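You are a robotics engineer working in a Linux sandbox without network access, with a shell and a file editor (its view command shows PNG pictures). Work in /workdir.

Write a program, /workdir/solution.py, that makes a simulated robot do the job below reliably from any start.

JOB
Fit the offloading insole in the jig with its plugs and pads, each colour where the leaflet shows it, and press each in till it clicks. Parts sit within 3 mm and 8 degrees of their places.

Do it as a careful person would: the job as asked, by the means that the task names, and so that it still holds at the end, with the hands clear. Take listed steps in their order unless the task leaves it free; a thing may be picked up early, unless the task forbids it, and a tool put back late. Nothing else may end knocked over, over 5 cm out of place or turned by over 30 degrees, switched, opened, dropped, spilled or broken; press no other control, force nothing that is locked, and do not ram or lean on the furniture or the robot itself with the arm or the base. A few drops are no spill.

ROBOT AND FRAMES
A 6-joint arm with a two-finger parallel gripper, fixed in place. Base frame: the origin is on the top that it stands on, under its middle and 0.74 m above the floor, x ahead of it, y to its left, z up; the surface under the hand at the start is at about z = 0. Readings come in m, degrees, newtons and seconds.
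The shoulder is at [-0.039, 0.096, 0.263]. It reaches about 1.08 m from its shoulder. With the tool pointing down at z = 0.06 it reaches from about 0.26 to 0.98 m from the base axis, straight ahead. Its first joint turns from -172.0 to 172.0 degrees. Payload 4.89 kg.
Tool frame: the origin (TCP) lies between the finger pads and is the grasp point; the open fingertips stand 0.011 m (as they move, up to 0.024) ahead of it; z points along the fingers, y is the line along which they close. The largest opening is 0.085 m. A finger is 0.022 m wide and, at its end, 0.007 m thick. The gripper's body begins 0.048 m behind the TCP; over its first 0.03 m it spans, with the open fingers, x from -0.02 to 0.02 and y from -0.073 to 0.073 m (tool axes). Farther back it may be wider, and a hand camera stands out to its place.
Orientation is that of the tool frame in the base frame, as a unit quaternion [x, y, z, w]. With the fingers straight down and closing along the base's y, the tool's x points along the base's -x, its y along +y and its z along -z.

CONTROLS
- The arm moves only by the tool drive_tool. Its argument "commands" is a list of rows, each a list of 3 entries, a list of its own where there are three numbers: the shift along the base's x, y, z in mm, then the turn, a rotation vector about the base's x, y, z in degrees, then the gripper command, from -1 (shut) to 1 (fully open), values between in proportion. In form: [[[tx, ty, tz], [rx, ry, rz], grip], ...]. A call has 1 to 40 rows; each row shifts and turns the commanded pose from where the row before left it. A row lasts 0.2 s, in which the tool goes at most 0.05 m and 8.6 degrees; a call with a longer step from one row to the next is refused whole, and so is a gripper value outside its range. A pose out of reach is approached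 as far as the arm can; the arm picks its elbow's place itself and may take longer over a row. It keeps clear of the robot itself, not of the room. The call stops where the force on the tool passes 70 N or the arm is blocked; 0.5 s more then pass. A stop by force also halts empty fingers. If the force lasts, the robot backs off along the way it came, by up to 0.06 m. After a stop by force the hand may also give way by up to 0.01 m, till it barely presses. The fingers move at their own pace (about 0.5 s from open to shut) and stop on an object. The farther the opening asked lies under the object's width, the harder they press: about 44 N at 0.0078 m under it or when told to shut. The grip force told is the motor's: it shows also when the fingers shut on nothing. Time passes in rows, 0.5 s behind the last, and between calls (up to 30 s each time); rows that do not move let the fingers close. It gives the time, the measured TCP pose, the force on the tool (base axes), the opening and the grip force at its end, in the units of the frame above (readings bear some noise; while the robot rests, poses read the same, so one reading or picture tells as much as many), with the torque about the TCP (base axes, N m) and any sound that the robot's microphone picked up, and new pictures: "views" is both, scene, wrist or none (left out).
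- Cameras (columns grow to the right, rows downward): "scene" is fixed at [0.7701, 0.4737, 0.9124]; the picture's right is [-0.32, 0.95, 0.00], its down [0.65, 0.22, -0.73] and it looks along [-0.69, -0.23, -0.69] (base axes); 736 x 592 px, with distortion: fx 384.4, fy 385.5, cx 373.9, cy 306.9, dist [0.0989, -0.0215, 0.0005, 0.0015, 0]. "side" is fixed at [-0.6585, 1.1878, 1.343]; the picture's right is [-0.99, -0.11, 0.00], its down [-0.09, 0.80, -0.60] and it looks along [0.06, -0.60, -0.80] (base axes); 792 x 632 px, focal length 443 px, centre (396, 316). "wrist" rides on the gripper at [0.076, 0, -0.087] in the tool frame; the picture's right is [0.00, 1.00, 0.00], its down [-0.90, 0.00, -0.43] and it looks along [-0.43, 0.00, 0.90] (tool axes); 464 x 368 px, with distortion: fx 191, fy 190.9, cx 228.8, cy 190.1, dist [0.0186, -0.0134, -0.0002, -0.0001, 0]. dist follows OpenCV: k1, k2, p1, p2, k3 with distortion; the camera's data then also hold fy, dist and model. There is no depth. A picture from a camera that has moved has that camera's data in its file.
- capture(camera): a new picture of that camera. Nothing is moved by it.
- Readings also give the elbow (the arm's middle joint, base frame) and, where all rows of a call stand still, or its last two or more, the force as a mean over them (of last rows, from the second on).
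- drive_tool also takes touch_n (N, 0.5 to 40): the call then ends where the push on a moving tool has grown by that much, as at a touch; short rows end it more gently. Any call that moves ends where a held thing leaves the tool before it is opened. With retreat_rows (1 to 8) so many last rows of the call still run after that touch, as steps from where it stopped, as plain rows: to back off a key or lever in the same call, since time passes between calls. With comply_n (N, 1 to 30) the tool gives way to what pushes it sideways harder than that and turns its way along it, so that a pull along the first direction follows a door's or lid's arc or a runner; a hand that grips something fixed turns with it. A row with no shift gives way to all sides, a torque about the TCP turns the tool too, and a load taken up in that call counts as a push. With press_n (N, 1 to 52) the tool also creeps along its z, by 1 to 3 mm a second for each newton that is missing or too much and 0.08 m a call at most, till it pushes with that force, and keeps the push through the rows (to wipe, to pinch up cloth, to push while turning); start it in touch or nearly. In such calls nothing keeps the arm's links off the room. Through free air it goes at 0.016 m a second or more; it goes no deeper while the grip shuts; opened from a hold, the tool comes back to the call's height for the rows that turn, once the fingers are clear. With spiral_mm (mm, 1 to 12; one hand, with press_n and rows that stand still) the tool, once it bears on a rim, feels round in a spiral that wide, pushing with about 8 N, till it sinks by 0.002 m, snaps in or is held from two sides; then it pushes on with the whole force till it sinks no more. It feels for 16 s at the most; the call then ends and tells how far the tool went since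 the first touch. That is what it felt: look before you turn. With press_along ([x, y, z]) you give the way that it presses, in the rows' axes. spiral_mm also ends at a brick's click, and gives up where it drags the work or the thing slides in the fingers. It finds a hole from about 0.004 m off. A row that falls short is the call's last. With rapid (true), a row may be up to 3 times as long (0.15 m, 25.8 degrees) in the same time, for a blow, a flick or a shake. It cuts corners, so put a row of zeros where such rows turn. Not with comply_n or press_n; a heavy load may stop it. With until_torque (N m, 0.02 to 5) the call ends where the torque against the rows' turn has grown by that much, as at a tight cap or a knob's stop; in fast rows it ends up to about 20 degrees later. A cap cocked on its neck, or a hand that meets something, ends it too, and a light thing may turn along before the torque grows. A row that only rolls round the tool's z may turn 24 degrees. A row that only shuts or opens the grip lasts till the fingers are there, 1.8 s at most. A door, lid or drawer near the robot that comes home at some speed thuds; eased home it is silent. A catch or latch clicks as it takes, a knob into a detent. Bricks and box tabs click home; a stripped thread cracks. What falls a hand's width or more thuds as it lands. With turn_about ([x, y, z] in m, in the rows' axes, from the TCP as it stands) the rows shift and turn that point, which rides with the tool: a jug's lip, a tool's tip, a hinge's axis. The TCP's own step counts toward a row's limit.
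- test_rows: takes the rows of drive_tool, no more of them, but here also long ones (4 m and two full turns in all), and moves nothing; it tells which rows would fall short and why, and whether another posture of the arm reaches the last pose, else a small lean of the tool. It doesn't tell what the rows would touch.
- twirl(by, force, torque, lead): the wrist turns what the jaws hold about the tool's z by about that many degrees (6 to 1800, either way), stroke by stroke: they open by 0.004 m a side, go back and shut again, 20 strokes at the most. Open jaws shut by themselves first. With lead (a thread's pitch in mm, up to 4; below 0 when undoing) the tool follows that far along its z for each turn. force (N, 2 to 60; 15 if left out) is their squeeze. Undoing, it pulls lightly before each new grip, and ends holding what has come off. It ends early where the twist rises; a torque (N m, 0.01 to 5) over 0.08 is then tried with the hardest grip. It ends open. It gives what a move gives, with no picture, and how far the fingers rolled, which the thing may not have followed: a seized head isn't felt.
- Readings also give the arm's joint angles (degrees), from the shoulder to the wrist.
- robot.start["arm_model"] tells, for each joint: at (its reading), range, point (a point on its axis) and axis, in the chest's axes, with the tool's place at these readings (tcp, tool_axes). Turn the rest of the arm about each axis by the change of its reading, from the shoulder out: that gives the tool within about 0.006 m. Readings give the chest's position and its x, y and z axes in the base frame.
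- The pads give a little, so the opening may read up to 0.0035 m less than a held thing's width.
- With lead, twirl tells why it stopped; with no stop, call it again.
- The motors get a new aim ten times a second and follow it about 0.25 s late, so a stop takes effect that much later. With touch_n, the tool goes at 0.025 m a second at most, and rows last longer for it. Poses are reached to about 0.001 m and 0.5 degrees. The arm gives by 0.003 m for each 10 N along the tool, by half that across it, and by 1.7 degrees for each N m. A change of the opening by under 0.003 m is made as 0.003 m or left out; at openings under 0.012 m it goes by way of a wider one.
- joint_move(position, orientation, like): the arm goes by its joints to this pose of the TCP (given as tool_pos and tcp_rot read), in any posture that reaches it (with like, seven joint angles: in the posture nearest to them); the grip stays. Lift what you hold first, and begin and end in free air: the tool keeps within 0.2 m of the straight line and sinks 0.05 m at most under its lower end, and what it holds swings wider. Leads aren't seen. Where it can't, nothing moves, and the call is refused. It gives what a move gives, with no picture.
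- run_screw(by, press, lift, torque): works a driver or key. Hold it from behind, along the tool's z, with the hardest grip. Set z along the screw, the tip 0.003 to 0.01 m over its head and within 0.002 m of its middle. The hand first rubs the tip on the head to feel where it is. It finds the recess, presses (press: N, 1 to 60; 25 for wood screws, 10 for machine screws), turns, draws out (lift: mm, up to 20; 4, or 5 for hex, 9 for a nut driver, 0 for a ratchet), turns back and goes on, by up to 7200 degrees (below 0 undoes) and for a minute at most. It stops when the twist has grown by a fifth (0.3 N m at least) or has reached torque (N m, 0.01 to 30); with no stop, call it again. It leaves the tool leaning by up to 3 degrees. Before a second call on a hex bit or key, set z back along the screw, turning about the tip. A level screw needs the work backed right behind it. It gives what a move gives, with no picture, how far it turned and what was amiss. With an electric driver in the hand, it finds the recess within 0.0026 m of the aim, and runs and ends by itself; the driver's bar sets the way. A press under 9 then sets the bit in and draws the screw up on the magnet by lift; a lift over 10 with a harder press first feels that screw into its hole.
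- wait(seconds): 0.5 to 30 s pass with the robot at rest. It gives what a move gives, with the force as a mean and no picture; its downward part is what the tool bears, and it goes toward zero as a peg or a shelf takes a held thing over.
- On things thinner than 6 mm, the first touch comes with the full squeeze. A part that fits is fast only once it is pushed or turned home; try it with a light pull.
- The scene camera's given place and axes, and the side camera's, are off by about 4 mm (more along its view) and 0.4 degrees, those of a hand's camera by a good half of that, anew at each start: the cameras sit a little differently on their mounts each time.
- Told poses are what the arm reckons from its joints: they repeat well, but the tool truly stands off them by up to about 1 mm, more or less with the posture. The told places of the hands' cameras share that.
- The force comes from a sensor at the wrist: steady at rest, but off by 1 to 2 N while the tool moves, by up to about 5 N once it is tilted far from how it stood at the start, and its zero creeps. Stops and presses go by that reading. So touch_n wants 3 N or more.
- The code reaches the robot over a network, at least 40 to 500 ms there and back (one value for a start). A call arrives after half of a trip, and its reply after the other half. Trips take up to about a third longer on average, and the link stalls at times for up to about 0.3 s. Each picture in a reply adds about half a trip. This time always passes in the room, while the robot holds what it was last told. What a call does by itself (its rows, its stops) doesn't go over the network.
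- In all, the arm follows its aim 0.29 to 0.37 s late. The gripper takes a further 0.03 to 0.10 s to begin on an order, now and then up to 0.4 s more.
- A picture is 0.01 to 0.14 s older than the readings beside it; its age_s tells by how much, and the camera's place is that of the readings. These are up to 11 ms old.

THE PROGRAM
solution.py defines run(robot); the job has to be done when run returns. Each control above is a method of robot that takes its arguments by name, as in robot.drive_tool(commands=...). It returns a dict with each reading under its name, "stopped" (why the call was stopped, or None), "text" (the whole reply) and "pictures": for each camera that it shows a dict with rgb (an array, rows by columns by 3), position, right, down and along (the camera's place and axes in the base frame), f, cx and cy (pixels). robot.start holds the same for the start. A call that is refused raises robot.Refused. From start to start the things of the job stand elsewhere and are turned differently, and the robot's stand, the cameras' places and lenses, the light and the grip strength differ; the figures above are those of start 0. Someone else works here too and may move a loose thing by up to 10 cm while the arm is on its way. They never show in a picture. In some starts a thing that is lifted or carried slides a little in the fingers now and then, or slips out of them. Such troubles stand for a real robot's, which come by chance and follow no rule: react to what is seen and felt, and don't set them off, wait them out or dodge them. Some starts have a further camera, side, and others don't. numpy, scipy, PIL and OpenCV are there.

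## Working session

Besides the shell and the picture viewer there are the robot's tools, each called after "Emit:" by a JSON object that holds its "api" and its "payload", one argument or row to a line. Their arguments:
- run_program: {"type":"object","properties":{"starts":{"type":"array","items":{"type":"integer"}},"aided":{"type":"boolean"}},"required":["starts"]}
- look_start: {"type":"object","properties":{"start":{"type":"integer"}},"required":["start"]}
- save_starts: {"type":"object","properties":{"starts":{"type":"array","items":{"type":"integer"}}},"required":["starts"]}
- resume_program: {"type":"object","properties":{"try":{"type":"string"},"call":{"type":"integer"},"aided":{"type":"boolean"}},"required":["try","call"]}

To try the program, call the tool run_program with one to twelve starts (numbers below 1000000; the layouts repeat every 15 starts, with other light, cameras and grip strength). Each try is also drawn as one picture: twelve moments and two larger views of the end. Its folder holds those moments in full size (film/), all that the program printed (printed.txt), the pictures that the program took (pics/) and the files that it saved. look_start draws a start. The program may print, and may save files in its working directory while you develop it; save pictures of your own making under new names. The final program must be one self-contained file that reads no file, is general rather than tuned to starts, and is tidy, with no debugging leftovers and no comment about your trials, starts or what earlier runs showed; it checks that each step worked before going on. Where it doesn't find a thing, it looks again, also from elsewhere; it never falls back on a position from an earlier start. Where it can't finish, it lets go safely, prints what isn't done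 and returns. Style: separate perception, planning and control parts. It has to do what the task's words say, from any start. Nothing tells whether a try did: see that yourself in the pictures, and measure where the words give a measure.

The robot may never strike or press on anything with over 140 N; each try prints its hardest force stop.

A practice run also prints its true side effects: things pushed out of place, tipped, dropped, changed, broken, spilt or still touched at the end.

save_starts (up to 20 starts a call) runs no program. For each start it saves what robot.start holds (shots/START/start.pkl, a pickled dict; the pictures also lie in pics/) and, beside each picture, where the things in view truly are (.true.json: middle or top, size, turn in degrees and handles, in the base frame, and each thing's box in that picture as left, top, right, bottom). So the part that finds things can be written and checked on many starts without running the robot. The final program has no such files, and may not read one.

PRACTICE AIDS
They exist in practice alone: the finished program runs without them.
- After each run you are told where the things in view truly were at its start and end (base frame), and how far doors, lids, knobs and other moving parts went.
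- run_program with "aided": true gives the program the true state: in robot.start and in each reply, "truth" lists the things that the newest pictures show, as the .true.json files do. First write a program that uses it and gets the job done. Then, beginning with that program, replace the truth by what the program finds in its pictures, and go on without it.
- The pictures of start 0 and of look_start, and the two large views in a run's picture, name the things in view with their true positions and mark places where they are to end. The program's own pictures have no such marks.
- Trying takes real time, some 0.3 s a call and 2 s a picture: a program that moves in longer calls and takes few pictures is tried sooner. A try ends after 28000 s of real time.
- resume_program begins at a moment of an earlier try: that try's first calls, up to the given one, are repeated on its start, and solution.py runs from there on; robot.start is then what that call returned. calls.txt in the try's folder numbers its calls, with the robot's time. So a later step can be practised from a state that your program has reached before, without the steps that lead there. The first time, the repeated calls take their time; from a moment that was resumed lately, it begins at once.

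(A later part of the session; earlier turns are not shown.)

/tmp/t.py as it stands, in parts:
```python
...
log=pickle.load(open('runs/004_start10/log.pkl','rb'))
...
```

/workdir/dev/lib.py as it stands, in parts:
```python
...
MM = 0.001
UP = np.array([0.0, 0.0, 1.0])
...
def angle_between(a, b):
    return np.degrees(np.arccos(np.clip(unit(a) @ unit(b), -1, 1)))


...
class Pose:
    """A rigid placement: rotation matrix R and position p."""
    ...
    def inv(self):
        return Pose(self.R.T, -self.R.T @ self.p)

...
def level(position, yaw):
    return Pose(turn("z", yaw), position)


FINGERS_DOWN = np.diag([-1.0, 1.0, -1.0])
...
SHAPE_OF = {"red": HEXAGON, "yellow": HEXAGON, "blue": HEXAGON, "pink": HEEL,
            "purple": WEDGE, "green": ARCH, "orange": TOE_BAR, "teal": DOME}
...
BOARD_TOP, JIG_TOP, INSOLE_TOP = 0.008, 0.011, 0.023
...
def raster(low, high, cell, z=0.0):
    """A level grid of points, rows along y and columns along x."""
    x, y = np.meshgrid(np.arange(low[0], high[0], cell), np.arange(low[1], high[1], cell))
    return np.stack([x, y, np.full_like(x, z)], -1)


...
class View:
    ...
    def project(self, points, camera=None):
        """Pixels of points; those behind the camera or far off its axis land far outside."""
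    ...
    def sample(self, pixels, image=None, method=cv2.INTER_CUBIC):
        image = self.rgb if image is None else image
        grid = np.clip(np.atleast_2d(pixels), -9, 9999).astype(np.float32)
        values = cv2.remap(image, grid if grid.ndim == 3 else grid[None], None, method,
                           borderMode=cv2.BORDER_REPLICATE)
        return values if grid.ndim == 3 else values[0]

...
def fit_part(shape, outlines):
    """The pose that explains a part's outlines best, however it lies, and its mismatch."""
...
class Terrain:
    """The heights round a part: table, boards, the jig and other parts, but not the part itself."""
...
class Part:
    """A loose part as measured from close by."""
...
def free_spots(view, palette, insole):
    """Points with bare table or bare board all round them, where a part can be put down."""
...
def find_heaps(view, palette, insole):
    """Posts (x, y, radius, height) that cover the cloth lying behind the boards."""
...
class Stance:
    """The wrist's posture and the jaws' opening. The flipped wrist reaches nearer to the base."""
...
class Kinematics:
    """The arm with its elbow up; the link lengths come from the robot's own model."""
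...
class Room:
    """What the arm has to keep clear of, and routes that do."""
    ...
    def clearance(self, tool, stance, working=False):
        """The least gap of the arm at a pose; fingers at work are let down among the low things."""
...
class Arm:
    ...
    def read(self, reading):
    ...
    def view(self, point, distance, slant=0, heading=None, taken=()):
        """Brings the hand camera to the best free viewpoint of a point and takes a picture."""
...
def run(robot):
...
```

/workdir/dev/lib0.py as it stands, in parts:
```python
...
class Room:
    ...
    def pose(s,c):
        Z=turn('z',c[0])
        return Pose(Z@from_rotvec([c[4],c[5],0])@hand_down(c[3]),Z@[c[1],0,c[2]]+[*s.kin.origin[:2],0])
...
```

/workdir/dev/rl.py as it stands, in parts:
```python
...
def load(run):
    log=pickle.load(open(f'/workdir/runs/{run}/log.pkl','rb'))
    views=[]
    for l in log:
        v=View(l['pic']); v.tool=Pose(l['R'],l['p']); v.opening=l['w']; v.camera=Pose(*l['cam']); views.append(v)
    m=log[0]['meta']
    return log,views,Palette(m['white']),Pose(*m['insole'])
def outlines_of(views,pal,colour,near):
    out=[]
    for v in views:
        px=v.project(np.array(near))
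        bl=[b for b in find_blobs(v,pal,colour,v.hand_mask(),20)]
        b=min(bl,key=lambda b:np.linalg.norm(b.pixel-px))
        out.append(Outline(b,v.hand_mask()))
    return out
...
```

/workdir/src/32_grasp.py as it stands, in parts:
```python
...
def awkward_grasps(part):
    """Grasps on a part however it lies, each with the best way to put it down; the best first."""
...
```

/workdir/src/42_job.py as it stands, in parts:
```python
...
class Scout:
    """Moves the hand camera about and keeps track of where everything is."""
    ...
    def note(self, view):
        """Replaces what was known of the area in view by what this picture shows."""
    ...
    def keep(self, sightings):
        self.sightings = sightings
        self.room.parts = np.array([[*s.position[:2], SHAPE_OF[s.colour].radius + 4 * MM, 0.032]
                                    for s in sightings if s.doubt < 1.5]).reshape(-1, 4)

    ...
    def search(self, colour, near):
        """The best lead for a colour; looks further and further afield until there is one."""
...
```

View /workdir/pics/v.png

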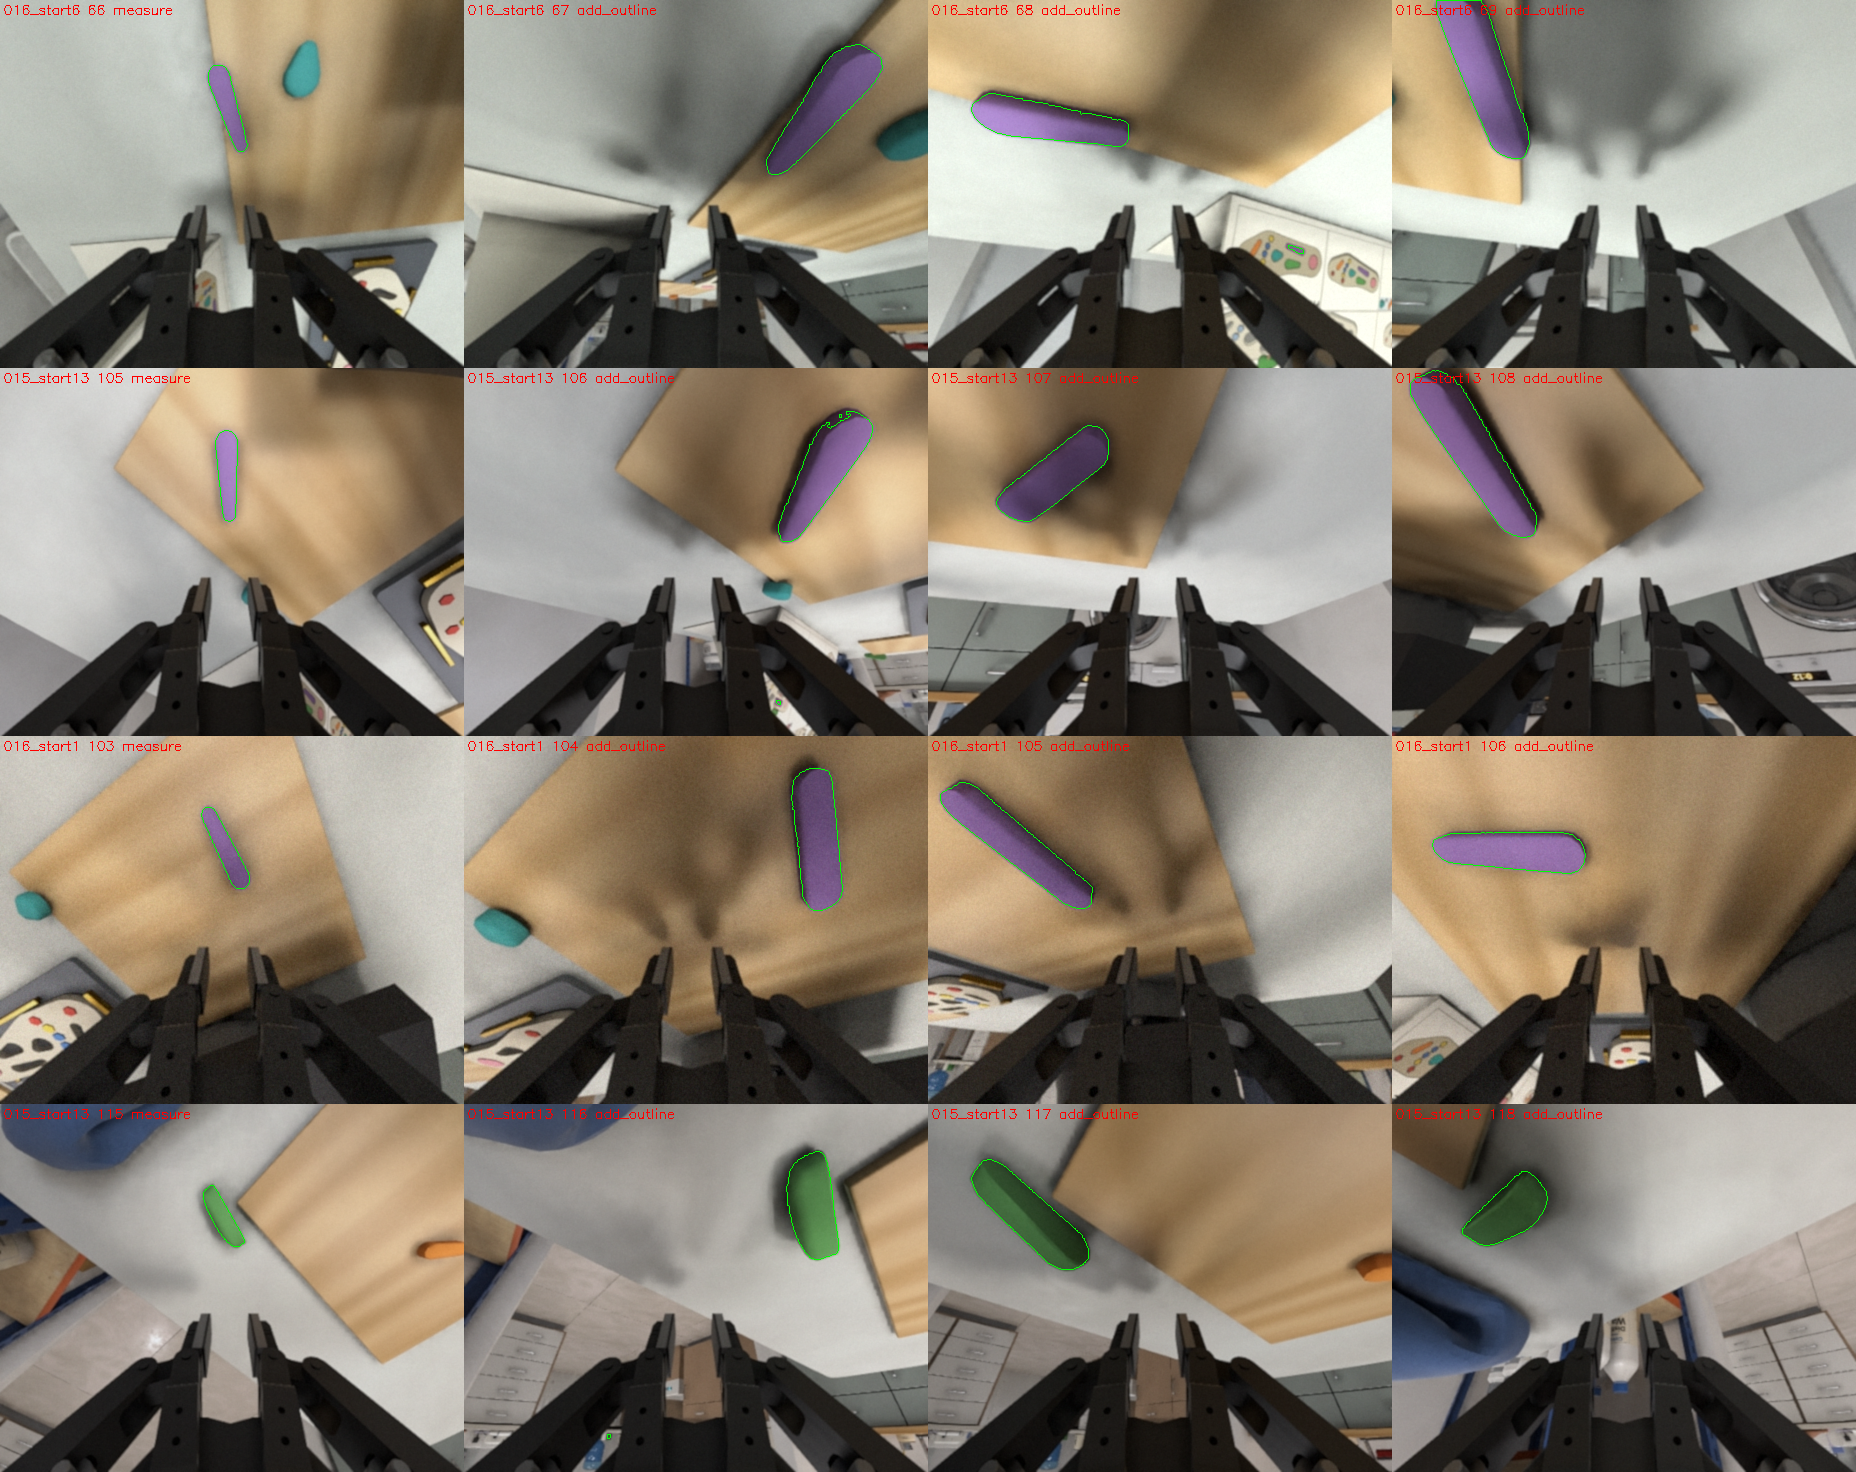

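```bash
cd /workdir/dev && cat > rep.py <<'EOF'
"""replays measure sequences of logged runs"""
from rl import *
import re,glob,os,json
def sequences(run):
    """(first idx, last idx of the four fit views, colour, logged position, logged line)"""
    out=[]
    for line in open(f'/workdir/runs/{run}/printed.txt'):
        m=re.match(r'\[\s*[\d.]+ #\s*(\d+)\] fit (\w+) \[(.*?)\]',line)
        if m: out.append((int(m[1])-4,m[2],np.array(m[3].split(),float)*MM,line.strip()))
    return out
class Replay:
    def __init__(s,run):
        s.run=run; s.log,s.views,s.pal,s.insole=load(run); n=int(run.split('start')[1])
        f=f'/workdir/shots/{n}/start.pkl'
        s.start=pickle.load(open(f if os.path.exists(f) else f'/workdir/shots/{n%15}/start.pkl','rb'))
        s.room=Room(Kinematics(s.start)); s.room.insole=s.insole
        m=re.search(r'leaflet \(array\(\[(.*?)\]\), np.float64\((.*?)\)',open(f'/workdir/runs/{run}/printed.txt').read())
        s.room.leaflet=level(np.array(m[1].split(','),float)*MM,float(m[2])); s.room.leaflet_play=3*MM
        class A: room=s.room
        s.scout=Scout(A); s.scout.palette=s.pal
        for i,(l,v) in enumerate(zip(s.log,s.views)):
            if i<5: v.camera=v.told@(s.views[6].told.inv()@s.views[6].camera)
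            if l['tag'] in('measure_insole','survey') and 0<i<14:
                s.scout.spots+=free_spots(v,s.pal,s.insole)
                if l['tag']=='survey':
                    s.scout.note(v); s.room.heaps=np.vstack([s.room.heaps,find_heaps(v,s.pal,s.insole)])
    def outlines(s,i,colour,pos): return outlines_of(s.views[i:i+4],s.pal,colour,pos)
    def part(s,i,colour,pos):
        o=s.outlines(i,colour,pos); sh=SHAPE_OF[colour]; pose,mis=fit_part(sh,o)
        fresh=s.scout.note(s.views[i]); t=min((f for f in fresh if f.colour==colour),key=lambda f:np.linalg.norm(f.position-pos))
        s.scout.keep([x for x in s.scout.sightings if x is not t])
        return Part(colour,sh,pose,Terrain(t,s.scout.sightings,s.pal,s.insole,pose.p),True),mis
    def now(s,i): return s.views[i].tool, s.log[i]['q'][5]<0
def d(t): return f"{t.p/MM} lean {angle_between(t.R[:,2],-UP):.0f} dip {np.degrees(np.arcsin(-t.R[2,0])):.0f} head {Pose(t.R@FINGERS_DOWN).yaw:.0f}"
def show_terrain(part,view=None,out='/workdir/pics/v.png'):
    t=part.terrain; im=cv2.applyColorMap(np.uint8(np.clip(t.heights/0.025,0,1)*255),cv2.COLORMAP_VIRIDIS)
    im=cv2.resize(im,None,fx=4,fy=4,interpolation=cv2.INTER_NEAREST)
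    h=cv2.convexHull(np.float32((part.pose(part.shape.points)[:,:2]-t.low)/t.CELL*4+2)); cv2.polylines(im,[np.int32(h)],True,(0,0,255),1)
    if view is not None:
        g=raster(t.low,t.low+2*t.REACH,t.CELL/4,BOARD_TOP)[:im.shape[0],:im.shape[1]]
        o=view.sample(view.project(g))[...,::-1].clip(0,255).astype(np.uint8); im=np.hstack([im[:o.shape[0]],o])
    im=im[::-1]
    if out: cv2.imwrite(out,im)
    return im
EOF
cat > t11.py <<'EOF'
from rep import *
R=Replay('016_start10'); ims=[]
for i,c,p,line in sequences(R.run):
    if i in (10,32):
        part,mis=R.part(i,c,p); print(line); g=awkward_grasps(part); print(len(g),[(round(o[0],1),d(part.pose@o[1])) for o in g[:3]])
        for o in g[:40]:
            pick=part.pose@o[1]; print(round(o[0],1),d(pick),[round(R.room.clearance(pick,Stance(f,o[2]+2*o[3]),True),3) for f in (0,1)])
        ims.append(show_terrain(part,R.views[i],None))
R=Replay('016_start1')
for i,c,p,line in sequences(R.run):
    if i in (122,):
        part,mis=R.part(i,c,p); ims.append(show_terrain(part,R.views[i],None))
cv2.imwrite('/workdir/pics/v.png',cv2.resize(np.vstack([m[:716,:1432] for m in ims]),None,fx=.6,fy=.6))
EOF
python t11.py
```

```text
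[  79.3 # 14] fit red [404.75 -57.27   6.8 ] yaw -62.4 tilt 88.6 misfit 0.42 low -0.4
6 [(np.float64(10.1), '[419.7  -50.06  25.39] lean 49 dip -49 head 27'), (np.float64(10.9), '[423.86 -47.92  23.27] lean 59 dip -59 head 27'), (np.float64(11.2), '[422.49 -48.66  25.83] lean 59 dip -59 head 27')]
10.1 [419.7  -50.06  25.39] lean 49 dip -49 head 27 [np.float64(-0.099), np.float64(-0.099)]
10.9 [423.86 -47.92  23.27] lean 59 dip -59 head 27 [np.float64(-0.093), np.float64(-0.093)]
11.2 [422.49 -48.66  25.83] lean 59 dip -59 head 27 [np.float64(-0.094), np.float64(-0.094)]
11.7 [416.61 -51.66  27.99] lean 39 dip -39 head 27 [np.float64(-0.057), np.float64(-0.079)]
12.0 [413.15 -53.44  29.94] lean 29 dip 29 head -153 [np.float64(-0.047), np.float64(-0.057)]
20.9 [413.15 -53.44  29.94] lean 29 dip -29 head 27 [np.float64(-0.014), np.float64(-0.057)]
[ 240.2 # 36] fit red [404.83 -57.19   6.71] yaw -63.1 tilt 88.3 misfit 1.03 low -0.4
6 [(np.float64(10.1), '[419.43 -49.56  25.41] lean 48 dip -48 head 27'), (np.float64(10.9), '[423.62 -47.42  23.31] lean 58 dip -58 head 27'), (np.float64(11.6), '[416.32 -51.14  27.98] lean 38 dip -38 head 27')]
10.1 [419.43 -49.56  25.41] lean 48 dip -48 head 27 [np.float64(-0.095), np.float64(-0.095)]
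10.9 [423.62 -47.42  23.31] lean 58 dip -58 head 27 [np.float64(-0.095), np.float64(-0.095)]
11.6 [416.32 -51.14  27.98] lean 38 dip -38 head 27 [np.float64(-0.053), np.float64(-0.084)]
12.4 [422.21 -48.13  25.86] lean 58 dip -58 head 27 [np.float64(-0.097), np.float64(-0.097)]
14.9 [409.63 -61.92  31.28] lean 23 dip 18 head -150 [np.float64(-0.02), np.float64(-0.02)]
21.2 [409.63 -61.92  31.28] lean 23 dip -18 head 30 [np.float64(0.004), np.float64(0.004)]
```

View /workdir/pics/v.png

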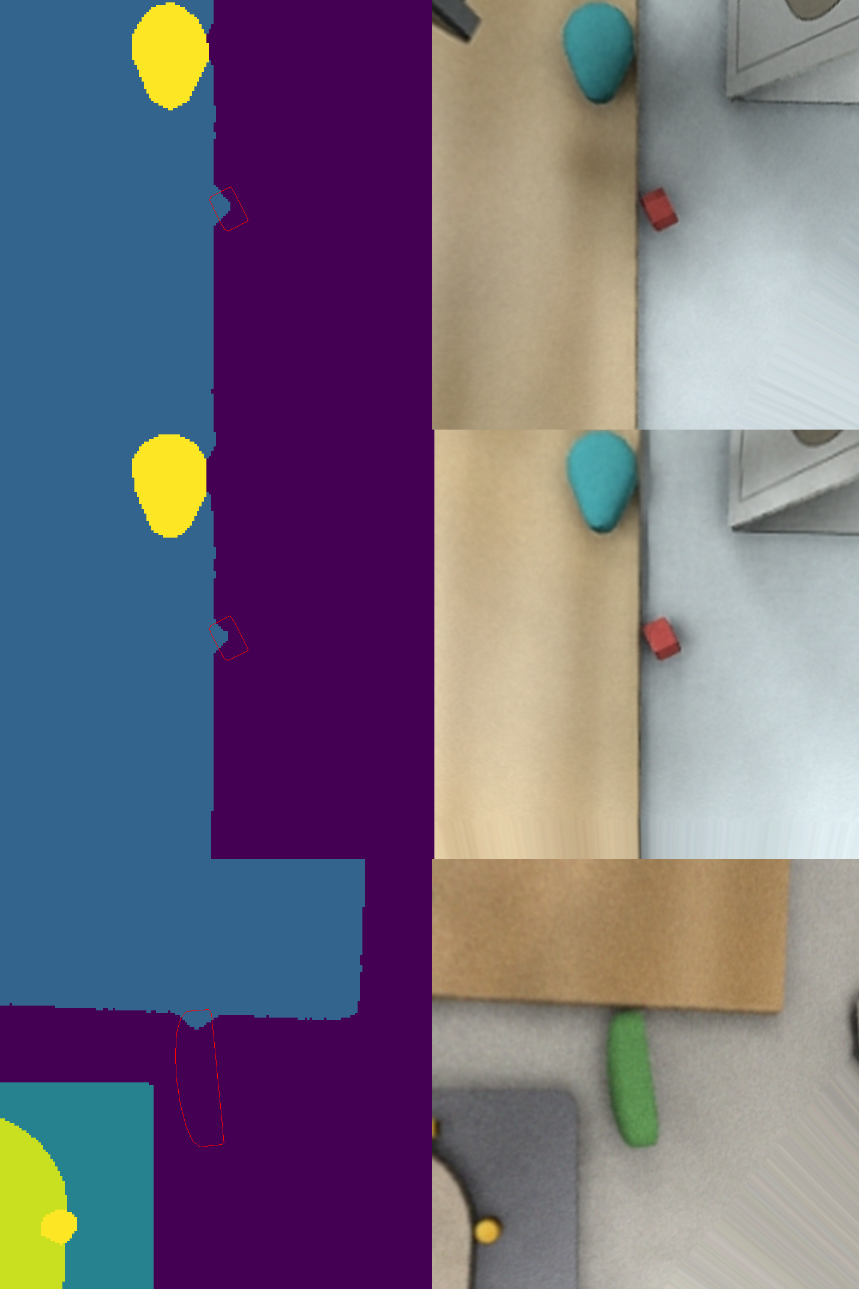

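```bash
cd /workdir; wc -l src/*.py; cat src/00_head.py src/10_kit.py
```

```text
  107 src/00_head.py
  139 src/10_kit.py
  126 src/20_see.py
  130 src/22_fit.py
  108 src/24_insole.py
   59 src/26_leaflet.py
  246 src/28_parts.py
  271 src/30_reach.py
  172 src/32_grasp.py
  185 src/40_arm.py
  212 src/42_job.py
  232 src/44_fitter.py
 1987 total
"""Fits the offloading insole with its plugs and pads, as its leaflet shows.

The file has four parts: geometry (what the hand and the kit look like), perception (where
things are in pictures), planning (grasps and clear paths) and control (the moves and the job).
Lengths are in metres and angles in degrees unless a name says otherwise.
"""
import contextlib
import functools
import itertools
from dataclasses import dataclass

import cv2
import numpy as np
from scipy import ndimage
from scipy.optimize import least_squares
from scipy.spatial import ConvexHull, cKDTree
from scipy.spatial.transform import Rotation

MM = 0.001
UP = np.array([0.0, 0.0, 1.0])


# ======================================================================================
# Geometry: poses
# ======================================================================================

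def unit(v):
    v = np.asarray(v, float)
    return v / np.maximum(np.linalg.norm(v, axis=-1, keepdims=True), 1e-12)


def turn(axis, degrees):
    """Rotation matrix about an axis, given as a vector or as 'x', 'y' or 'z'."""
    if isinstance(axis, str):
        axis = np.eye(3)["xyz".index(axis)]
    return cv2.Rodrigues(unit(axis) * np.radians(degrees))[0]


def rotvec(matrix):
    return Rotation.from_matrix(matrix).as_rotvec(degrees=True)


def from_rotvec(vector):
    return cv2.Rodrigues(np.radians(np.asarray(vector, float)))[0]


def wrap(degrees, period=360.0):
    return (degrees + period / 2) % period - period / 2


def angle_between(a, b):
    return np.degrees(np.arccos(np.clip(unit(a) @ unit(b), -1, 1)))


def shortest_turn(a, b):
    """The least rotation that takes direction a to direction b."""
    axis = np.cross(a, b)
    return turn(axis, angle_between(a, b)) if np.linalg.norm(axis) > 1e-9 else np.eye(3)


class Pose:
    """A rigid placement: rotation matrix R and position p."""

    def __init__(self, R=None, p=(0, 0, 0)):
        self.R = np.eye(3) if R is None else np.array(R, float)
        self.p = np.array(p, float)

    def __matmul__(self, other):
        return Pose(self.R @ other.R, self.R @ other.p + self.p)

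    def __call__(self, points):
        return np.asarray(points, float) @ self.R.T + self.p

    def inv(self):
        return Pose(self.R.T, -self.R.T @ self.p)

    def shifted(self, shift):
        return Pose(self.R, self.p + shift)

    def nudged(self, step):
        """Moved by step[:3] (mm) and turned in place by step[3:] (degrees), in the outer axes."""
        return Pose(from_rotvec(step[3:]) @ self.R, self.p + np.asarray(step[:3]) * MM)

    def step_from(self, other):
        """The step with which other.nudged gives this pose."""
        return np.r_[(self.p - other.p) / MM, rotvec(self.R @ other.R.T)]

    @property
    def yaw(self):
        return np.degrees(np.arctan2(self.R[1, 0] - self.R[0, 1], self.R[0, 0] + self.R[1, 1]))

    @property
    def tilt(self):
        return angle_between(self.R[:, 2], UP)


def level(position, yaw):
    return Pose(turn("z", yaw), position)


FINGERS_DOWN = np.diag([-1.0, 1.0, -1.0])


def hand_down(yaw):
    """Tool axes with the fingers down and the hand camera looking towards this bearing."""
    return turn("z", yaw) @ FINGERS_DOWN


# ======================================================================================
# Geometry: the hand and the kit
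# ======================================================================================

MAX_OPENING, REST_OPENING = 0.085, 0.026
FINGER_WIDTH = 0.022
FINGER_THICKNESS = 0.007


def fingertip_reach(opening):
    """How far the fingertips stand ahead of the TCP; they swing forward as the jaws close."""
    return float(np.interp(opening, [0, 0.014, 0.025, 0.04, 0.055, 0.07, 0.085],
                           [0.0236, 0.0238, 0.0235, 0.0222, 0.0196, 0.016, 0.0106]))


def hand_solids(opening):
    """Convex pieces (tool frame) that cover what the hand camera sees of the hand."""
    tip, half = fingertip_reach(opening), opening / 2
    solids = [np.array(list(itertools.product((-0.02, 0.03), (-0.09, 0.09), (-0.075, -0.05))))]
    for side in (-1, 1):
        for width, section in ((0.011, [(0, 0), (0.007, 0), (0, 0.04), (0.014, 0.04), (0.014, 0.012)]),
                               (0.015, [(0.002, 0.03), (0.018, 0.028), (0.045, 0.06), (0, 0.085), (0.055, 0.085)])):
            solids.append(np.array([[x, side * (half + y), tip - z] for x in (-width, width) for y, z in section]))
    return solids


def rounded_outline(circles, corners, grow=0.0):
    """Anticlockwise convex outline round regular polygons, each given as (x, y, radius) in mm."""
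    a = np.arange(corners) * 2 * np.pi / corners
    points = np.vstack([np.c_[x + (r + grow) * np.cos(a), y + (r + grow) * np.sin(a)] for x, y, r in circles])
    return points[ConvexHull(points).vertices] * MM


def at_height(outline, z):
    return np.c_[outline, np.full(len(outline), z)]


class Shape:
    """A convex part: a lead-in chamfer, an upright wall, and on top a narrow bevel or a crown.

    Its frame lies in the middle of its underside and has the insole's axes when it is fitted.
    """

    LEAD_IN, WALL_TOP, BEVEL = 1 * MM, 10 * MM, 0.5 * MM
    WAIST = (LEAD_IN + WALL_TOP) / 2

    def __init__(self, circles, corners, crown=0, symmetry=1):
        self.middle = rounded_outline(circles, corners).mean(axis=0)
        ring = lambda grow: rounded_outline(circles, corners, grow / MM / np.cos(np.pi / corners)) - self.middle
        self.outline, self.pocket = ring(0), ring(0.4 * MM)
        layers = [(ring(-self.LEAD_IN), 0), (self.outline, self.LEAD_IN), (self.outline, self.WALL_TOP)]
        if crown:
            layers += [(self.outline * np.cos(a), self.WALL_TOP + crown * MM * np.sin(a))
                       for a in np.radians([24, 46, 68, 86])]
        else:
            layers += [(ring(-self.BEVEL), self.WALL_TOP + self.BEVEL)]
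        self.points = np.vstack([at_height(*layer) for layer in layers])
        self.flat_top = not crown
        self.height = self.points[:, 2].max()
        self.centre = np.array([0, 0, self.WAIST])
        self.radius = np.linalg.norm(self.outline, axis=1).max()
        moments = cv2.moments(np.float32(self.outline / MM))
        self.area = moments["m00"] * MM * MM
        self.centroid = np.array([moments["m10"], moments["m01"], 0]) / moments["m00"] * MM
        self.symmetry = symmetry
        self.long_axis = unit([*np.subtract(circles[-1], circles[0])[:2], 0]) if crown else np.array([1.0, 0, 0])

    def equivalents(self):
        """The turns about its axis after which the part looks the same."""
        return [Pose(turn("z", 360 * k / self.symmetry)) for k in range(self.symmetry)]

    def overturned(self, pose):
        """The pose with the wall in the same place, but top and underside swapped."""
        R, pivot = pose.R @ turn(self.long_axis, 180), self.centre + self.centroid
        return Pose(R, pose(pivot) - R @ pivot)


HEXAGON = Shape([(0, 0, 8.08)], 6, symmetry=6)
HEEL = Shape([(-108, 0, 18)], 24, symmetry=12)
ARCH = Shape([(-54, 12, 7), (-16, 14, 12)], 12, crown=7)
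WEDGE = Shape([(-62, -20, 9.5), (-6, -27, 6.5)], 12, crown=3)
DOME = Shape([(12, -3, 7), (29, 0, 14)], 12, crown=5)
TOE_BAR = Shape([(98, 2, 7.5), (84, -22, 6)], 12, crown=3)

SHAPE_OF = {"red": HEXAGON, "yellow": HEXAGON, "blue": HEXAGON, "pink": HEEL,
            "purple": WEDGE, "green": ARCH, "orange": TOE_BAR, "teal": DOME}

# Colours as log(red / green), log(blue / green) and brightness, all relative to the insole's.
TINTS = {"red": (0.78, -0.01, 0.9), "yellow": (0.09, -0.75, 1.0), "blue": (-0.39, 0.43, 0.85),
         "pink": (0.34, 0.17, 1.0), "purple": (0.2, 0.51, 0.95), "green": (-0.51, -0.43, 0.8),
         "orange": (0.4, -0.62, 1.05), "teal": (-0.74, 0.09, 0.85),
         "wood": (0.13, -0.23, 0.97), "insole": (0.0, 0.0, 1.0), "table": (-0.05, 0.07, 1.0),
         "jig": (-0.1, 0.2, 0.65)}


@dataclass(eq=False)
class Socket:
    """A pocket of the insole. The insole's frame lies on its top, with x towards the toes."""
    name: str
    shape: Shape
    place: np.ndarray

    @property
    def rim(self):
        return self.shape.pocket + self.place

    def mouth(self, insole):
        return insole @ Pose(p=[*self.place, 0])

    def middle(self, insole):
        return self.mouth(insole)(self.shape.centroid)


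SOCKETS = [Socket(name, HEXAGON, np.array(place) * MM) for name, place in (
    ("big toe", (116, 26)), ("first ball", (63, 36)), ("second ball", (66, 18)),
    ("third ball", (64, 0)), ("fourth ball", (58, -17.5)), ("fifth ball", (50, -35)))]
SOCKETS += [Socket(name, shape, shape.middle) for name, shape in (
    ("heel", HEEL), ("side wedge", WEDGE), ("arch", ARCH), ("toe bar", TOE_BAR), ("forefoot dome", DOME))]

INSOLE_EDGE = MM * np.array([
    (141.73, 21.49), (137.79, 30.37), (132.73, 36.73), (124.83, 42.64), (116.75, 45.74),
    (108.03, 47.00), (84.54, 49.14), (65.00, 51.03), (52.74, 51.77), (43.49, 50.57), (31.45, 48.24),
    (4.25, 41.75), (-19.28, 36.42), (-33.52, 34.49), (-43.00, 34.05), (-56.24, 34.24), (-81.98, 35.60),
    (-107.50, 36.83), (-115.26, 35.53), (-124.08, 32.14), (-132.02, 26.02), (-137.04, 19.77),
    (-141.60, 9.84), (-142.81, -1.25), (-141.55, -9.27), (-138.12, -18.06), (-132.44, -25.69),
    (-124.37, -31.96), (-115.05, -35.72), (-99.99, -37.42), (-60.02, -40.55), (-26.03, -43.28),
    (-2.00, -45.98), (29.99, -49.37), (55.50, -51.97), (68.50, -49.75), (74.85, -47.15),
    (80.95, -44.42), (110.65, -27.00), (128.62, -16.19), (133.00, -12.50), (139.20, -3.72),
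    (142.00, 3.75), (142.97, 13.25)])
JIG = np.array([[-0.163, -0.07], [0.163, -0.07], [0.163, 0.078], [-0.163, 0.078]])
BOARD_TOP, JIG_TOP, INSOLE_TOP = 0.008, 0.011, 0.023
POCKET_DEPTH = 0.009

# The leaflet's frame lies on the table under the middle of its lower edge, with y to its back.
LEAFLET_WIDTH, LEAFLET_DEPTH, LEAFLET_HEIGHT = 0.42, 0.2, 0.265
SHEET = Pose(turn("x", 60))
PLAN_ORIGIN, PLAN_SCALE = np.array([0.136, 0.0517, 0]), 0.427
STEP_ORDER = ("red", "yellow", "blue", "pink", "purple", "green", "orange", "teal")
```

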